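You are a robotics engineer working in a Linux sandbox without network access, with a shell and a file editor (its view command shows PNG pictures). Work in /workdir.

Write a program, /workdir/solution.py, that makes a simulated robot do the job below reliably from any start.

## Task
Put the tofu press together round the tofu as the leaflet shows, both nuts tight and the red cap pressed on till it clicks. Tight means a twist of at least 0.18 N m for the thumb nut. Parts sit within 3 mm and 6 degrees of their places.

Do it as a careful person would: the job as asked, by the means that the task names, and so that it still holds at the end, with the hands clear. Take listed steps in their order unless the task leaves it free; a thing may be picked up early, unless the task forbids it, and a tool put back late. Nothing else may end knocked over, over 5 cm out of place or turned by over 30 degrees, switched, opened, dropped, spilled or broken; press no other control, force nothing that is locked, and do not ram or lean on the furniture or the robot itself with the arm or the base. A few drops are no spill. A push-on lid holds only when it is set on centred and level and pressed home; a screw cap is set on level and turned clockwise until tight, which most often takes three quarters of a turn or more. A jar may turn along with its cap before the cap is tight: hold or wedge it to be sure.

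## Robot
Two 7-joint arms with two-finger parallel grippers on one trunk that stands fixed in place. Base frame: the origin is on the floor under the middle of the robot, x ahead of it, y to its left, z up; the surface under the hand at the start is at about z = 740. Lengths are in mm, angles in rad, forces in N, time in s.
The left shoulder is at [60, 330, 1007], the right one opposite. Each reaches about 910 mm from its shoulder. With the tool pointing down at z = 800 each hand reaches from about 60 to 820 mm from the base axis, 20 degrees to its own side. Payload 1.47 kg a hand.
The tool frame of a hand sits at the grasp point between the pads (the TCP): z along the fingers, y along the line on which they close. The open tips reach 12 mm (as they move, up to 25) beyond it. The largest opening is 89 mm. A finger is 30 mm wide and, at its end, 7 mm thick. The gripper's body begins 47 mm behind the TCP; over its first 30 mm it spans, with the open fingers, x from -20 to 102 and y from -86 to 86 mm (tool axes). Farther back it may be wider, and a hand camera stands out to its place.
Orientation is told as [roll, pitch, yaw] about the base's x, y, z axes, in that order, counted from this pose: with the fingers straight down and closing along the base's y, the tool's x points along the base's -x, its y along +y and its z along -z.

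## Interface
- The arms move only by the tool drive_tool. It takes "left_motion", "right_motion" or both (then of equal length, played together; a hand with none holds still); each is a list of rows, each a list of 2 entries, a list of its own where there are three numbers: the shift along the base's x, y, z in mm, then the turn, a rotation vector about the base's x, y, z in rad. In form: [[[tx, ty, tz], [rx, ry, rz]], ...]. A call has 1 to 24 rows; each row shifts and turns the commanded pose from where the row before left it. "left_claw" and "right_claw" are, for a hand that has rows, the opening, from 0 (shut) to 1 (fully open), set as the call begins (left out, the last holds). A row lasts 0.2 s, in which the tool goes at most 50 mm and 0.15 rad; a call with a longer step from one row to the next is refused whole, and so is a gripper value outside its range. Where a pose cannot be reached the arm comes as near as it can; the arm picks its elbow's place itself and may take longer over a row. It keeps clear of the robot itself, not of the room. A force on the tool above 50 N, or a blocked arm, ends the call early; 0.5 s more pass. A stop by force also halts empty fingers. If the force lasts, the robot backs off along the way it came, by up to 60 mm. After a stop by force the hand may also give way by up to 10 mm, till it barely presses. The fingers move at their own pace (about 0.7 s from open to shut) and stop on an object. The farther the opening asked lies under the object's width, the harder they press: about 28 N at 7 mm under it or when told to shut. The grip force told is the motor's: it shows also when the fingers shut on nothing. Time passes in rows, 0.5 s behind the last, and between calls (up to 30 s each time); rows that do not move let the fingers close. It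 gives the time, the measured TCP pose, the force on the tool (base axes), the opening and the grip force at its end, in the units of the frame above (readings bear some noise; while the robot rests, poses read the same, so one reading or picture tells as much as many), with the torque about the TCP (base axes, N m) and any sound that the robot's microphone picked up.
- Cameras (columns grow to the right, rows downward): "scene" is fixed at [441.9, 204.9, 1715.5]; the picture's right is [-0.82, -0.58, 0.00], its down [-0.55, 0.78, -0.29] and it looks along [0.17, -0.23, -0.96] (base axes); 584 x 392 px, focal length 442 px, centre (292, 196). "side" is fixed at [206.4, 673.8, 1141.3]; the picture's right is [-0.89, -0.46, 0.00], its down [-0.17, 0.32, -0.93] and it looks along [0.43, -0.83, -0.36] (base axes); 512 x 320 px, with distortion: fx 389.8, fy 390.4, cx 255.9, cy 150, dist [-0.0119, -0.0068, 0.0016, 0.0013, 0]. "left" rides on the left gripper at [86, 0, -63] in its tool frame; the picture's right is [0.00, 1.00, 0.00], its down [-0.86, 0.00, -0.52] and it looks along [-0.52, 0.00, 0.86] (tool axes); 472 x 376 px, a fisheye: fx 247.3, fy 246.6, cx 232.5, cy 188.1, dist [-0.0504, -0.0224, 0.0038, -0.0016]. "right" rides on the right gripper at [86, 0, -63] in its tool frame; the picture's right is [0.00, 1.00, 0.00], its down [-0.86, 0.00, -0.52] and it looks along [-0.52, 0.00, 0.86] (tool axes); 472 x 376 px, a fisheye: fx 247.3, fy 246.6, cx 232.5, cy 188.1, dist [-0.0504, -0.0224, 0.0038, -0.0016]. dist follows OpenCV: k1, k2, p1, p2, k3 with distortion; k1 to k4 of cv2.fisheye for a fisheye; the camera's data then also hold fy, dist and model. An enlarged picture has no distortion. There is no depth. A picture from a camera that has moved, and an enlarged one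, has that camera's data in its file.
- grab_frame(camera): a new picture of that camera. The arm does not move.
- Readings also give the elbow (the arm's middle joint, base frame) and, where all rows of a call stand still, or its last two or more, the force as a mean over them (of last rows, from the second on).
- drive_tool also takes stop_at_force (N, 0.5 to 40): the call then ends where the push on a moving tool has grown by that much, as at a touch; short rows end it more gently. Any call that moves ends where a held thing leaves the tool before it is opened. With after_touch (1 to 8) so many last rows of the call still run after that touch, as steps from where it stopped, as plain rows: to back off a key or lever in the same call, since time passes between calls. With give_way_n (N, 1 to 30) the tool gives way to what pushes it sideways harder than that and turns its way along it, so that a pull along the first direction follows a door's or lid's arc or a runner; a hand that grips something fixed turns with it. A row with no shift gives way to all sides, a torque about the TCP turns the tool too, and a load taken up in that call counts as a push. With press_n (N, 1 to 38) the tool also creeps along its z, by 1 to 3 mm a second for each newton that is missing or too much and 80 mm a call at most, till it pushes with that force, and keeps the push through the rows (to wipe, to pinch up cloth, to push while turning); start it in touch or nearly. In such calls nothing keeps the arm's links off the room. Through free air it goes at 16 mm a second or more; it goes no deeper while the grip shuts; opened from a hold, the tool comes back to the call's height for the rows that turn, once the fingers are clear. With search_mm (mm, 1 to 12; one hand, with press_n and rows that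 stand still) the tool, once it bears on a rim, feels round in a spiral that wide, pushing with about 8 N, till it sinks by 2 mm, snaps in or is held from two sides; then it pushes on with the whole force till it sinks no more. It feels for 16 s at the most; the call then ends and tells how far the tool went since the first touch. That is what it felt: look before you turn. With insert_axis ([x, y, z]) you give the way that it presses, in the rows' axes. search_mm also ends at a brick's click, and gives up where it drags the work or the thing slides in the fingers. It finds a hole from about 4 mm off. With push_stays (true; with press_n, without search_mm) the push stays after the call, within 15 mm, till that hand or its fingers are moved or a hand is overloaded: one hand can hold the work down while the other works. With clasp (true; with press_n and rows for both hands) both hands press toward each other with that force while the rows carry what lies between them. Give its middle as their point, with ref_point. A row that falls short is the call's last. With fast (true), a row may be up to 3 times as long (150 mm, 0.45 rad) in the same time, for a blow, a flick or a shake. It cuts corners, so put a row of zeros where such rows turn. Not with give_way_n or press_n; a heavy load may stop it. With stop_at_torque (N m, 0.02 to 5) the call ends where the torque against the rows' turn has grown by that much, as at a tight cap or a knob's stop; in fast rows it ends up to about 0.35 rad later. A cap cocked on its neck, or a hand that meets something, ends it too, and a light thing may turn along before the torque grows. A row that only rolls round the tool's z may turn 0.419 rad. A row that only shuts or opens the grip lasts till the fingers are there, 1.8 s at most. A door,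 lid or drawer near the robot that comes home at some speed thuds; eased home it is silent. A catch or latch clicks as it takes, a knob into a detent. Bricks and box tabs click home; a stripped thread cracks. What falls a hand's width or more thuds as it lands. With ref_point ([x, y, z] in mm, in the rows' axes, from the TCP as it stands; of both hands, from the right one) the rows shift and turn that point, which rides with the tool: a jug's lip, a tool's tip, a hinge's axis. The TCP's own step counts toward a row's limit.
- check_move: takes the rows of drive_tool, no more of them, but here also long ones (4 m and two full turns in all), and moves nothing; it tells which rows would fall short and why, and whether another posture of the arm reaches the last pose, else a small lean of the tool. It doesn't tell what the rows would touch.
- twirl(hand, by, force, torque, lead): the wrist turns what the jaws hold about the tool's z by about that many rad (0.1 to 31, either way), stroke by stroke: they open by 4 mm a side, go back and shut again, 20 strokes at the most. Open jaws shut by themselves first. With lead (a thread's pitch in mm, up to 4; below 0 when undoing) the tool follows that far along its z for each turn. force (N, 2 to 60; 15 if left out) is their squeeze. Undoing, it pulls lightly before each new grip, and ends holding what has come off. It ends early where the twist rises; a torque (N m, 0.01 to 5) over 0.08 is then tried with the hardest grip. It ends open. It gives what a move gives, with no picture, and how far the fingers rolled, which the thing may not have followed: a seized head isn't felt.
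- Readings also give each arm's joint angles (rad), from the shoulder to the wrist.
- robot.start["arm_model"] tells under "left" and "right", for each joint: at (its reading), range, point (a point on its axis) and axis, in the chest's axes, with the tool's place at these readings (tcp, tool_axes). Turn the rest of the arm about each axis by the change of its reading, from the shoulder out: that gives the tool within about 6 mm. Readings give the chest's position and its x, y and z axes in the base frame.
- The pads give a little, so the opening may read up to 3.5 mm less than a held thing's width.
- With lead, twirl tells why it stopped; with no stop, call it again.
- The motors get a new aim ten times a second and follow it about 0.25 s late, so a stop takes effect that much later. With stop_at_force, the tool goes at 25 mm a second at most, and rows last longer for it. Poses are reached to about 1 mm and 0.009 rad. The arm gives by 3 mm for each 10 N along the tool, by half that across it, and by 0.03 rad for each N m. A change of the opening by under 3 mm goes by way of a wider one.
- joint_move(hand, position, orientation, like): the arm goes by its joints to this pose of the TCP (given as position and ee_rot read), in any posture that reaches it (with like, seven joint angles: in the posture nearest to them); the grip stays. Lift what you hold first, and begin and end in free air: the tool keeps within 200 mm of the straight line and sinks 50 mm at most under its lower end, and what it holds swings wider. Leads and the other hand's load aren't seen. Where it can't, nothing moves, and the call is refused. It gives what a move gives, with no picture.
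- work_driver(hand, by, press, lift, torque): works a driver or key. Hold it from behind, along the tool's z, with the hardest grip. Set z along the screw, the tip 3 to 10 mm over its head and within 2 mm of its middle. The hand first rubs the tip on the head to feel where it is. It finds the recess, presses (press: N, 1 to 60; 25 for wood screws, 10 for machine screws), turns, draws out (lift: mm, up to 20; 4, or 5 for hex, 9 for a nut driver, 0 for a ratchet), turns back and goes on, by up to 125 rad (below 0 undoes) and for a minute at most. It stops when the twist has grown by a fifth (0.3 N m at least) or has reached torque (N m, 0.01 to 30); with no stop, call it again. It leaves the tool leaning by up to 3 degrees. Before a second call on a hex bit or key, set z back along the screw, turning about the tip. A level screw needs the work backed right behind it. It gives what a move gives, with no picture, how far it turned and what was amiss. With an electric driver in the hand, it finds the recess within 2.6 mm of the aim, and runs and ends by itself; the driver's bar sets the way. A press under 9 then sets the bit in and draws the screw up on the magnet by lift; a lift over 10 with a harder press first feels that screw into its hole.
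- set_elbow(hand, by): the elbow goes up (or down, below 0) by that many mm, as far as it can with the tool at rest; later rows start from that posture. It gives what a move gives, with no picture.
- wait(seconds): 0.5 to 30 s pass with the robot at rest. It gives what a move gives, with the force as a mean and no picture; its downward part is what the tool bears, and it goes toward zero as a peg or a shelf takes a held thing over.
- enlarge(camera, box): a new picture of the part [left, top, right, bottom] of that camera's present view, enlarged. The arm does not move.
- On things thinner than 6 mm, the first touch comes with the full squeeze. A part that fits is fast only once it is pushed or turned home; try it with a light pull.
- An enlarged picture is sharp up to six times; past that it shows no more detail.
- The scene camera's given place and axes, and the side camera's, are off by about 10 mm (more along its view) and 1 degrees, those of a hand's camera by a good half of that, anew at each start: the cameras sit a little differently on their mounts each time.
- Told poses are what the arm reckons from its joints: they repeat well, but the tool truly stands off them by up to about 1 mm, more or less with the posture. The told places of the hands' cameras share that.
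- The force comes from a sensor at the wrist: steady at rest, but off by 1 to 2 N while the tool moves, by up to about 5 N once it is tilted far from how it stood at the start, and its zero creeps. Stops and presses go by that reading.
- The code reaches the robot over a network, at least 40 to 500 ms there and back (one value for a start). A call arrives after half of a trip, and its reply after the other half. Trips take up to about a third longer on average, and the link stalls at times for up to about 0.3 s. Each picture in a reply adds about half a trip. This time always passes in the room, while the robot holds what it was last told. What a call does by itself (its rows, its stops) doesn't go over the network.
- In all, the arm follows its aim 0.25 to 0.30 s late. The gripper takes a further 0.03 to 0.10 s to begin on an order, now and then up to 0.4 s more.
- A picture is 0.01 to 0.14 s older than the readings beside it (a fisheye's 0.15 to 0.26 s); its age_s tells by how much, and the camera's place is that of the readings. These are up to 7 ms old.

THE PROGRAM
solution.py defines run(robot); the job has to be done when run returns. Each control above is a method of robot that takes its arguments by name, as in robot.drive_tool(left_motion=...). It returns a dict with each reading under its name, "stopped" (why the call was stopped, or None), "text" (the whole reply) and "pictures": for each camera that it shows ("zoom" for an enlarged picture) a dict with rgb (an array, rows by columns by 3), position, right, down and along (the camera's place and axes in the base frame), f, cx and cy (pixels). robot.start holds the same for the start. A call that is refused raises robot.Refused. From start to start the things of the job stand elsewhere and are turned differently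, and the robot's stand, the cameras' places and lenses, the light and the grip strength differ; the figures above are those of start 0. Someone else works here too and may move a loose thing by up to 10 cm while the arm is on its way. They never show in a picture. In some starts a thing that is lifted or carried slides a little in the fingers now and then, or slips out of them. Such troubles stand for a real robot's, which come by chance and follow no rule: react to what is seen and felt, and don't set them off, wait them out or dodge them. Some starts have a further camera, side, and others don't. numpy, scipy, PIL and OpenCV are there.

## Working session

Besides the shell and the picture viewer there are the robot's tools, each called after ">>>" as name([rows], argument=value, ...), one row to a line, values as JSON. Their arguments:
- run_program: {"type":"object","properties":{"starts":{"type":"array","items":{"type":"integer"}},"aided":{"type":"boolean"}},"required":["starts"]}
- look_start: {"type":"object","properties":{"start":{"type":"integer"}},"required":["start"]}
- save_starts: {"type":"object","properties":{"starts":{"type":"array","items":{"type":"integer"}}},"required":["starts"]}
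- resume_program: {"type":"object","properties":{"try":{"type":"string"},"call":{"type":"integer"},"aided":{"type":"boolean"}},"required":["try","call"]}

Start 0 reads:
time_s: 0.0
left_position: [421.6, 190.4, 1053.6]
left_ee_rot: [0.0, 0.0, 0.0]
left_wrist_force: [0.0, 0.0, 0.0]
left_moment: [0.0, 0.0, 0.0]
left_width: 88.9
left_grasp_force: 0.0
left_joint angles: [1.183, -0.414, -0.67, 2.098, -0.257, 1.381, -2.536]
left_elbow: [60.0, 416.0, 1291.9]
right_position: [572.5, -236.2, 995.6]
right_ee_rot: [0.0, 0.0, -0.002]
right_wrist_force: [0.0, 0.0, 0.0]
right_moment: [0.0, 0.0, 0.0]
right_width: 88.9
right_grasp_force: 0.0
right_joint angles: [-0.983, 0.684, 1.532, 1.728, -0.691, 1.426, -2.482]
right_elbow: [207.2, -456.0, 1233.2]
chest position: [-0.0, 0.0, 1006.9]
chest axes: [[1.0, 0.0004, 0.0], [-0.0004, 1.0, 0.0], [0.0, 0.0, 1.0]]
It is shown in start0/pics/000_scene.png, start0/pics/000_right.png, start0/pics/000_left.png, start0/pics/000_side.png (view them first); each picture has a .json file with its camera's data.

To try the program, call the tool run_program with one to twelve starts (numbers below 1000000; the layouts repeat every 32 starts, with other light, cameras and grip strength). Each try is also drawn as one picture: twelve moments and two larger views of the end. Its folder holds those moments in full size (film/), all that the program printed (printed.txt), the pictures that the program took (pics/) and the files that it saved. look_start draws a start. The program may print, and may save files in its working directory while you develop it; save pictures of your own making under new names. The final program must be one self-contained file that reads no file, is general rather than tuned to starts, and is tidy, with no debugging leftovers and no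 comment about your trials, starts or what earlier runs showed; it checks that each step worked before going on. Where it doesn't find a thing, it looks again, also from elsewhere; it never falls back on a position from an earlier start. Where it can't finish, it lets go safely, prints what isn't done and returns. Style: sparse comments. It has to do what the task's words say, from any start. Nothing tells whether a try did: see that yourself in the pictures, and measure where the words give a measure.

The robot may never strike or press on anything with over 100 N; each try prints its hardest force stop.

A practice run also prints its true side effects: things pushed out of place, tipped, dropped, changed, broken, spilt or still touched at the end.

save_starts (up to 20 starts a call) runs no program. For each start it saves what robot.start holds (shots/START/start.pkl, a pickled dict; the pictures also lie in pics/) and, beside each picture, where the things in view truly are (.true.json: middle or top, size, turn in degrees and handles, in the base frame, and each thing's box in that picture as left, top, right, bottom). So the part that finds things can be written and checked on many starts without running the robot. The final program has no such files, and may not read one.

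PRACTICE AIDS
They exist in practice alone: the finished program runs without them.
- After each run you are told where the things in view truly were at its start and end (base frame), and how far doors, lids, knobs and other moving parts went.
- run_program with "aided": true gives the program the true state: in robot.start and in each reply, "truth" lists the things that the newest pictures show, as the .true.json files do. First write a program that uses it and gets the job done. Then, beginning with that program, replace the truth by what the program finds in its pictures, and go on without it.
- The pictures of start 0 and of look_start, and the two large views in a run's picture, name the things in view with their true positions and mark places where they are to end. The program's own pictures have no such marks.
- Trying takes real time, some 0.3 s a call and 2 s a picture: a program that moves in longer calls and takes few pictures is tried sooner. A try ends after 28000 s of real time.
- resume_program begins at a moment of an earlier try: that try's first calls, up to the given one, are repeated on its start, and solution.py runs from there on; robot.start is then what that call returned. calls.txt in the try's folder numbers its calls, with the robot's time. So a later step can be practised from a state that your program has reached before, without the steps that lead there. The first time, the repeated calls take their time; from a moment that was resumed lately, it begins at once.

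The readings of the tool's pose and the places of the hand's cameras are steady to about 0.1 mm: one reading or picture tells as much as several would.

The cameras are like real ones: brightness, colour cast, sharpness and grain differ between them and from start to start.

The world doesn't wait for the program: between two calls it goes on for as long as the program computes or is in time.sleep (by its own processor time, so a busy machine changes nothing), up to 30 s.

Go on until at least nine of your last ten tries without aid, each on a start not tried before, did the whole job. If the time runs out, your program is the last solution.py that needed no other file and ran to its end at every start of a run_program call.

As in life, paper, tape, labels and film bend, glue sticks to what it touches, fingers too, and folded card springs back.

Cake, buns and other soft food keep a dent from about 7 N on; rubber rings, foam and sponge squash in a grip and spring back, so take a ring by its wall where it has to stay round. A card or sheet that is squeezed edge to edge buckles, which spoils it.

```bash
cd /workdir; ls -laR . | head -50; for f in start0/pics/*.json; do echo $f; cat $f; echo; done; nproc; free -g
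```

```text
.:
total 16
drwxr-xr-x  4 agent agent 4096 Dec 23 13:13 .
drwxr-xr-x 22 root  root  4096 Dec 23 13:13 ..
drwxr-xr-x  2 agent agent 4096 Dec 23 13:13 pics
drwxr-xr-x  3 agent agent 4096 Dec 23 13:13 start0

./pics:
total 8
drwxr-xr-x 2 agent agent 4096 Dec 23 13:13 .
drwxr-xr-x 4 agent agent 4096 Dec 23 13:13 ..

./start0:
total 12
drwxr-xr-x 3 agent agent 4096 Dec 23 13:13 .
drwxr-xr-x 4 agent agent 4096 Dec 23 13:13 ..
drwxr-xr-x 2 agent agent 4096 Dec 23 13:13 pics

./start0/pics:
total 1076
drwxr-xr-x 2 agent agent   4096 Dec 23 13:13 .
drwxr-xr-x 3 agent agent   4096 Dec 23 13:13 ..
-rw-r--r-- 1 agent agent    271 Jan  1  1970 000_left.json
-rw-r--r-- 1 agent agent 266266 Jan  1  1970 000_left.png
-rw-r--r-- 1 agent agent    273 Jan  1  1970 000_right.json
-rw-r--r-- 1 agent agent 235693 Jan  1  1970 000_right.png
-rw-r--r-- 1 agent agent    197 Jan  1  1970 000_scene.json
-rw-r--r-- 1 agent agent 354265 Jan  1  1970 000_scene.png
-rw-r--r-- 1 agent agent    276 Jan  1  1970 000_side.json
-rw-r--r-- 1 agent agent 211629 Jan  1  1970 000_side.png
start0/pics/000_left.json
{"position": [335.9, 190.6, 1117.3], "right": [0.0001, 1.0, 0.0003], "down": [0.8564, -0.0002, 0.5163], "along": [0.5163, 0.0002, -0.8564], "f": 247.3, "cx": 232.5, "cy": 188.1, "fy": 246.6, "dist": [-0.0504, -0.0224, 0.0038, -0.0016], "model": "fisheye", "age_s": 0.199}
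start0/pics/000_right.json
{"position": [486.0, -235.7, 1058.9], "right": [0.0026, 1.0, 0.0001], "down": [0.8563, -0.0023, 0.5165], "along": [0.5165, -0.0012, -0.8563], "f": 247.3, "cx": 232.5, "cy": 188.1, "fy": 246.6, "dist": [-0.0504, -0.0224, 0.0038, -0.0016], "model": "fisheye", "age_s": 0.229}
start0/pics/000_scene.json
{"position": [441.9, 204.9, 1715.5], "right": [-0.8171, -0.5764, 0.0], "down": [-0.5521, 0.7827, -0.2874], "along": [0.1657, -0.2349, -0.9578], "f": 442.4, "cx": 292.0, "cy": 196.0, "age_s": 0.062}
start0/pics/000_side.json
{"position": [206.4, 673.8, 1141.3], "right": [-0.8866, -0.4626, 0.0], "down": [-0.1664, 0.3188, -0.9331], "along": [0.4316, -0.8273, -0.3596], "f": 389.8, "cx": 255.9, "cy": 150.0, "fy": 390.4, "dist": [-0.0119, -0.0068, 0.0016, 0.0013, 0], "model": "radial", "age_s": 0.122}
2
               total        used        free      shared  buff/cache   available
Mem:               3           0           3           0           0           3
Swap:              0           0           0
```

View /workdir/start0/pics/000_scene.png

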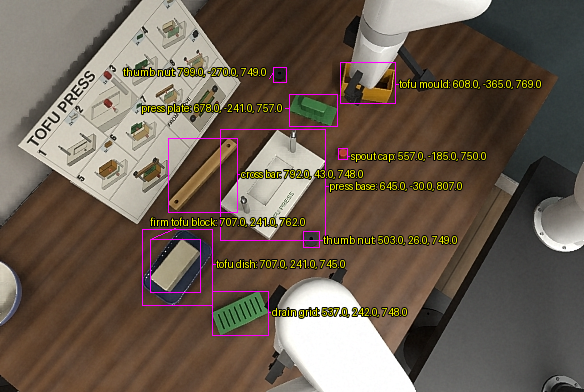

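View /workdir/start0/pics/000_right.png

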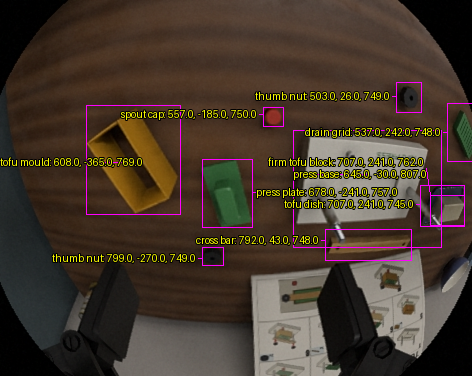

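View /workdir/start0/pics/000_left.png

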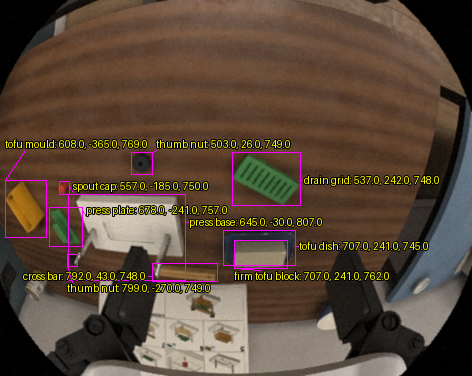

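View /workdir/start0/pics/000_side.png

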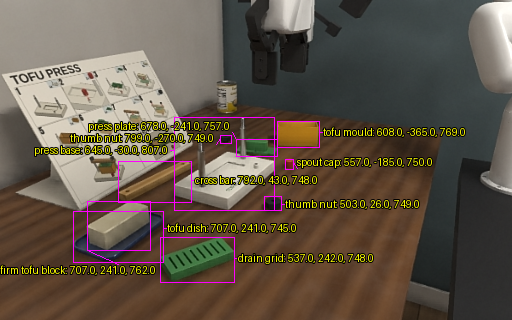

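>>> save_starts(starts=[0,1,2,3,4,5,6,7,8,9,10,11,12,13,14,15])

```text
shots/0: start.pkl, pics/000_scene.true.json, pics/000_right.true.json, pics/000_left.true.json, pics/000_side.true.json
shots/1: start.pkl, pics/000_scene.true.json, pics/000_right.true.json, pics/000_left.true.json, pics/000_side.true.json
shots/2: start.pkl, pics/000_scene.true.json, pics/000_right.true.json, pics/000_left.true.json, pics/000_side.true.json
shots/3: start.pkl, pics/000_scene.true.json, pics/000_right.true.json, pics/000_left.true.json, pics/000_side.true.json
shots/4: start.pkl, pics/000_scene.true.json, pics/000_right.true.json, pics/000_left.true.json, pics/000_side.true.json
shots/5: start.pkl, pics/000_scene.true.json, pics/000_right.true.json, pics/000_left.true.json, pics/000_side.true.json
shots/6: start.pkl, pics/000_scene.true.json, pics/000_right.true.json, pics/000_left.true.json, pics/000_side.true.json
shots/7: start.pkl, pics/000_scene.true.json, pics/000_right.true.json, pics/000_left.true.json, pics/000_side.true.json
shots/8: start.pkl, pics/000_scene.true.json, pics/000_right.true.json, pics/000_left.true.json, pics/000_side.true.json
shots/9: start.pkl, pics/000_scene.true.json, pics/000_right.true.json, pics/000_left.true.json, pics/000_side.true.json
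shots/10: start.pkl, pics/000_scene.true.json, pics/000_right.true.json, pics/000_left.true.json, pics/000_side.true.json
shots/11: start.pkl, pics/000_scene.true.json, pics/000_right.true.json, pics/000_left.true.json, pics/000_side.true.json
shots/12: start.pkl, pics/000_scene.true.json, pics/000_right.true.json, pics/000_left.true.json, pics/000_side.true.json
shots/13: start.pkl, pics/000_scene.true.json, pics/000_right.true.json, pics/000_left.true.json, pics/000_side.true.json
shots/14: start.pkl, pics/000_scene.true.json, pics/000_right.true.json, pics/000_left.true.json, pics/000_side.true.json
shots/15: start.pkl, pics/000_scene.true.json, pics/000_right.true.json, pics/000_left.true.json, pics/000_side.true.json
```

```bash
cd /workdir; cat > solution.py <<'E'
import numpy as np
def run(robot):
    s=robot.start
    for k,v in s.items():
        if k!='pictures': print(k, v)
    for box in ([15,0,245,225],[15,90,130,200],[60,40,175,150],[110,0,225,110],[80,120,195,230],[130,60,245,170],[215,120,335,240]):
        r=robot.enlarge(camera='scene',box=box)
    for box in ([0,50,190,220],[0,60,95,140],[70,55,165,135],[30,110,125,190],[90,100,185,180],[170,110,290,215]):
        r=robot.enlarge(camera='side',box=box)
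    print(r['text'])
    print({k:v for k,v in r['pictures']['zoom'].items() if k!='rgb'}, r['pictures']['zoom']['rgb'].shape)
E
```

```text
(no output)
```

>>> run_program(starts=[0], aided=true)

```text
start 0: the program ran to its end; ended at 5 s after 13 calls; force stops 0; side effects: none; picture: runs/002_start0/film.png
truly, at the start (base frame, mm): press base middle [645.0, -30.0, 807.0], turned -90.0 degrees; drain grid middle [537.0, 242.0, 748.0], turned 60.0 degrees; firm tofu block middle [707.0, 241.0, 762.0], turned -91.0 degrees; tofu mould middle [608.0, -365.0, 769.0], turned 25.0 degrees; press plate middle [678.0, -241.0, 757.0], turned 13.0 degrees; cross bar middle [792.0, 43.0, 748.0], turned 86.0 degrees; thumb nut middle [503.0, 26.0, 749.0], turned -142.0 degrees; thumb nut middle [799.0, -270.0, 749.0], turned -136.0 degrees; spout cap middle [557.0, -185.0, 750.0], turned -173.0 degrees; tofu dish middle [707.0, 241.0, 745.0], turned -88.0 degrees
truly, at the end (base frame, mm): press base middle [645.0, -30.0, 807.0], turned -90.0 degrees; drain grid middle [537.0, 242.0, 748.0], turned 60.0 degrees; firm tofu block middle [707.0, 241.0, 762.0], turned -91.0 degrees; tofu mould middle [608.0, -365.0, 769.0], turned 25.0 degrees; press plate middle [678.0, -241.0, 757.0], turned 13.0 degrees; cross bar middle [792.0, 43.0, 748.0], turned 86.0 degrees; thumb nut middle [503.0, 26.0, 749.0], turned -142.0 degrees; thumb nut middle [799.0, -270.0, 749.0], turned -136.0 degrees; spout cap middle [557.0, -185.0, 750.0], turned -173.0 degrees; tofu dish middle [707.0, 241.0, 745.0], turned -88.0 degrees
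3.0, 748.0], 'size': [206.0, 26.0, 16.0], 'yaw': 86.0, 'tilt': 0, 'foot_top_z': [740.0, 756.0]}, {'name': 'thumb nut', 'centre': [503.0, 26.0, 749.0], 'size': [34.0, 34.0, 18.0], 'yaw': -142.0, 'tilt': 0, 'foot_top_z': [740.0, 758.0]}, {'name': 'thumb nut', 'centre': [799.0, -270.0, 749.0], 'size': [34.0, 34.0, 18.0], 'yaw': -136.0, 'tilt': 0, 'foot_top_z': [740.0, 758.0]}, {'name': 'spout cap', 'centre': [557.0, -185.0, 750.0], 'size': [20.0, 20.0, 20.0], 'yaw': -173.0, 'tilt': 0, 'foot_top_z': [740.0, 760.0]}, {'name': 'tofu dish', 'centre': [707.0, 241.0, 745.0], 'size': [150.0, 95.0, 10.0], 'yaw': -88.0, 'tilt': 0, 'foot_top_z': [740.0, 750.0]}]
arm_model {'left': {'at': [1.18264, -0.41312, -0.66986, 2.09876, -0.25656, 1.38056, -2.53649], 'range': [[-3.05433, 3.05433], [-2.02458, 2.05949], [-3.05433, 3.05433], [-0.05236, 3.15905], [-3.05433, 3.05433], [-1.65806, 3.10669], [-3.05433, 3.05433]], 'point': [[60.0, 330.0, 0.0], [60.0, 330.0, 0.0], [15.5, 438.9, 268.4], [59.9, 416.3, 284.9], [359.4, 233.2, 293.6], [359.4, 233.2, 293.6], [421.9, 190.0, 196.5]], 'axis': [[0.0, 0.0, -1.0], [0.9256, 0.3785, 0.0], [0.1519, -0.3715, -0.9159], [0.5103, 0.8231, -0.2492], [-0.8078, 0.5582, 0.1895], [0.5685, 0.8227, -0.0001], [0.0004, -0.0002, 1.0]], 'slides': [False, False, False, False, False, False, False], 'tcp': [421.9, 190.1, 46.7], 'tool_axes': [[-1.0, -0.0003, 0.0004], [-0.0003, 1.0, 0.0002], [-0.0004, 0.0002, -1.0]]}, 'right': {'at': [-0.98297, 0.68399, 1.53275, 1.72718, -0.69202, 1.42611, -2.48186], 'range': [[-3.05433, 3.05433], [-2.02458, 2.05949], [-3.05433, 3.05433], [-0.05236, 3.15905], [-3.05433, 3.05433], [-1.65806, 3.10669], [-3.05433, 3.05433]], 'point': [[60.0, -330.0, 0.0], [60.0, -330.0, 0.0], [162.7, -484.1, 227.1], [207.2, -456.3, 225.8], [512.4, -282.9, 235.4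], [512.4, -282.9, 235.4], [572.5, -236.5, 138.4]], 'axis': [[0.0, 0.0, 1.0], [0.8322, 0.5545, 0.0], [0.3504, -0.5259, 0.775], [-0.3978, 0.6655, 0.6315], [0.783, 0.605, -0.1444], [-0.6114, 0.7913, 0.0002], [-0.0002, 0.0, -1.0]], 'slides': [False, False, False, False, False, False, False], 'tcp': [572.5, -236.5, -11.4], 'tool_axes': [[-1.0, 0.0018, 0.0002], [0.0018, 1.0, 0.0], [-0.0002, 0.0, -1.0]]}}
3.05 times; it has an f, cx and cy of its own
{'position': array([ 206.4,  673.8, 1141.3]), 'right': array([-0.8866, -0.4626,  0.    ]), 'down': array([-0.1664,  0.3188, -0.9331]), 'along': array([ 0.4316, -0.8273, -0.3596]), 'f': 1188.3, 'cx': 335.1, 'cy': 121.9, 'age_s': 0.111} (320, 512, 3)
```

```bash
cd /workdir; ls -R runs/002_start0 shots/0; cat runs/002_start0/printed.txt | head -30; cat shots/0/pics/000_scene.true.json
```

```text
runs/002_start0:
calls.txt
film
film.png
pics
printed.txt
solution.py

runs/002_start0/film:
00_0s.png
01_0s.png
02_0s.png
03_0s.png
04_0s.png
05_0s.png
06_5s.png
07_5s.png
08_5s.png
09_5s.png
10_5s.png
11_5s.png

runs/002_start0/pics:
000_left.json
000_left.png
000_right.json
000_right.png
000_scene.json
000_scene.png
000_side.json
000_side.png
001_zoom.json
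001_zoom.png
002_zoom.json
002_zoom.png
003_zoom.json
003_zoom.png
004_zoom.json
004_zoom.png
005_zoom.json
005_zoom.png
006_zoom.json
006_zoom.png
007_zoom.json
007_zoom.png
008_zoom.json
008_zoom.png
009_zoom.json
009_zoom.png
010_zoom.json
010_zoom.png
011_zoom.json
011_zoom.png
012_zoom.json
012_zoom.png
013_zoom.json
013_zoom.png

shots/0:
pics
start.pkl

shots/0/pics:
000_left.json
000_left.png
000_left.true.json
000_right.json
000_right.png
000_right.true.json
000_scene.json
000_scene.png
000_scene.true.json
000_side.json
000_side.png
000_side.true.json
stopped None
text time_s: 0.0
left_position: [421.6, 190.4, 1053.6]
left_ee_rot: [0.0, 0.0, 0.0]
left_wrist_force: [0.0, 0.0, 0.0]
left_moment: [0.0, 0.0, 0.0]
left_width: 88.9
left_grasp_force: 0.0
left_joint angles: [1.183, -0.414, -0.67, 2.098, -0.257, 1.381, -2.536]
left_elbow: [60.0, 416.0, 1291.9]
right_position: [572.5, -236.2, 995.6]
right_ee_rot: [0.0, 0.0, -0.002]
right_wrist_force: [0.0, 0.0, 0.0]
right_moment: [0.0, 0.0, 0.0]
right_width: 88.9
right_grasp_force: 0.0
right_joint angles: [-0.983, 0.684, 1.532, 1.728, -0.691, 1.426, -2.482]
right_elbow: [207.2, -456.0, 1233.2]
chest position: [-0.0, 0.0, 1006.9]
chest axes: [[1.0, 0.0004, 0.0], [-0.0004, 1.0, 0.0], [0.0, 0.0, 1.0]]
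time_s 0.0
left_position [421.6, 190.4, 1053.6]
left_ee_rot [0.0, 0.0, 0.0]
left_wrist_force [0.0, 0.0, 0.0]
left_moment [0.0, 0.0, 0.0]
left_width 88.9
left_grasp_force 0.0
left_joint angles [1.183, -0.414, -0.67, 2.098, -0.257, 1.381, -2.536]
left_elbow [60.0, 416.0, 1291.9]
right_position [572.5, -236.2, 995.6]
{"time_s": 0.0, "things": [{"name": "press base", "centre": [645.0, -30.0, 807.0], "size": [220.0, 135.0, 135.0], "yaw": -90.0, "tilt": 0, "foot_top_z": [740.0, 875.0], "box": [220, 129, 325, 240]}, {"name": "drain grid", "centre": [537.0, 242.0, 748.0], "size": [108.0, 49.0, 16.0], "yaw": 60.0, "tilt": 0, "foot_top_z": [740.0, 756.0], "box": [212, 291, 268, 335]}, {"name": "firm tofu block", "centre": [707.0, 241.0, 762.0], "size": [104.0, 45.0, 36.0], "yaw": -91.0, "tilt": 0, "foot_top_z": [744.0, 780.0], "box": [150, 239, 200, 292]}, {"name": "tofu mould", "centre": [608.0, -365.0, 769.0], "size": [117.0, 58.0, 58.0], "yaw": 25.0, "tilt": 0, "foot_top_z": [740.0, 798.0], "box": [340, 62, 395, 103]}, {"name": "press plate", "centre": [678.0, -241.0, 757.0], "size": [108.0, 49.0, 34.0], "yaw": 13.0, "tilt": 0, "foot_top_z": [740.0, 774.0], "box": [289, 94, 337, 126]}, {"name": "cross bar", "centre": [792.0, 43.0, 748.0], "size": [206.0, 26.0, 16.0], "yaw": 86.0, "tilt": 0, "foot_top_z": [740.0, 756.0], "box": [168, 138, 237, 212]}, {"name": "thumb nut", "centre": [503.0, 26.0, 749.0], "size": [34.0, 34.0, 18.0], "yaw": -142.0, "tilt": 0, "foot_top_z": [740.0, 758.0], "box": [303, 231, 319, 247]}, {"name": "thumb nut", "centre": [799.0, -270.0, 749.0], "size": [34.0, 34.0, 18.0], "yaw": -136.0, "tilt": 0, "foot_top_z": [740.0, 758.0], "box": [273, 67, 286, 82]}, {"name": "spout cap", "centre": [557.0, -185.0, 750.0], "size": [20.0, 20.0, 20.0], "yaw": -173.0, "tilt":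 0, "foot_top_z": [740.0, 760.0], "box": [338, 148, 347, 159]}, {"name": "tofu dish", "centre": [707.0, 241.0, 745.0], "size": [150.0, 95.0, 10.0], "yaw": -88.0, "tilt": 0, "foot_top_z": [740.0, 750.0], "box": [142, 229, 212, 305]}]}
```

View /workdir/runs/002_start0/pics/001_zoom.png

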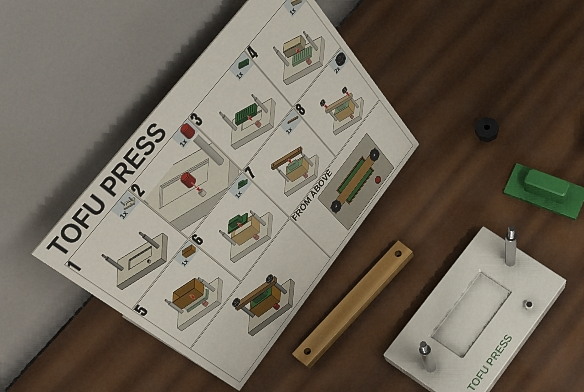

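```bash
cd /workdir; mkdir -p t; cat > mont.py <<'E'
import sys
from PIL import Image
def mont(fs,out,cols=2,scale=1):
    ims=[Image.open(f).convert('RGB') if isinstance(f,str) else Image.fromarray(f) for f in fs]
    ims=[i.resize((int(i.width*scale),int(i.height*scale)),Image.LANCZOS) for i in ims]
    w=max(i.width for i in ims);h=max(i.height for i in ims)
    rows=(len(ims)+cols-1)//cols
    M=Image.new('RGB',(w*cols,h*rows))
    for k,i in enumerate(ims): M.paste(i,(k%cols*w,k//cols*h))
    M.save(out)
if __name__=='__main__':
    mont(sys.argv[4:],sys.argv[1],int(sys.argv[2]),float(sys.argv[3]))
E
python3 mont.py t/a.png 3 1 runs/002_start0/pics/00[2-7]_zoom.png;python3 mont.py t/b.png 3 1 runs/002_start0/pics/00[89]_zoom.png runs/002_start0/pics/01*_zoom.png
```

```text
(no output)
```

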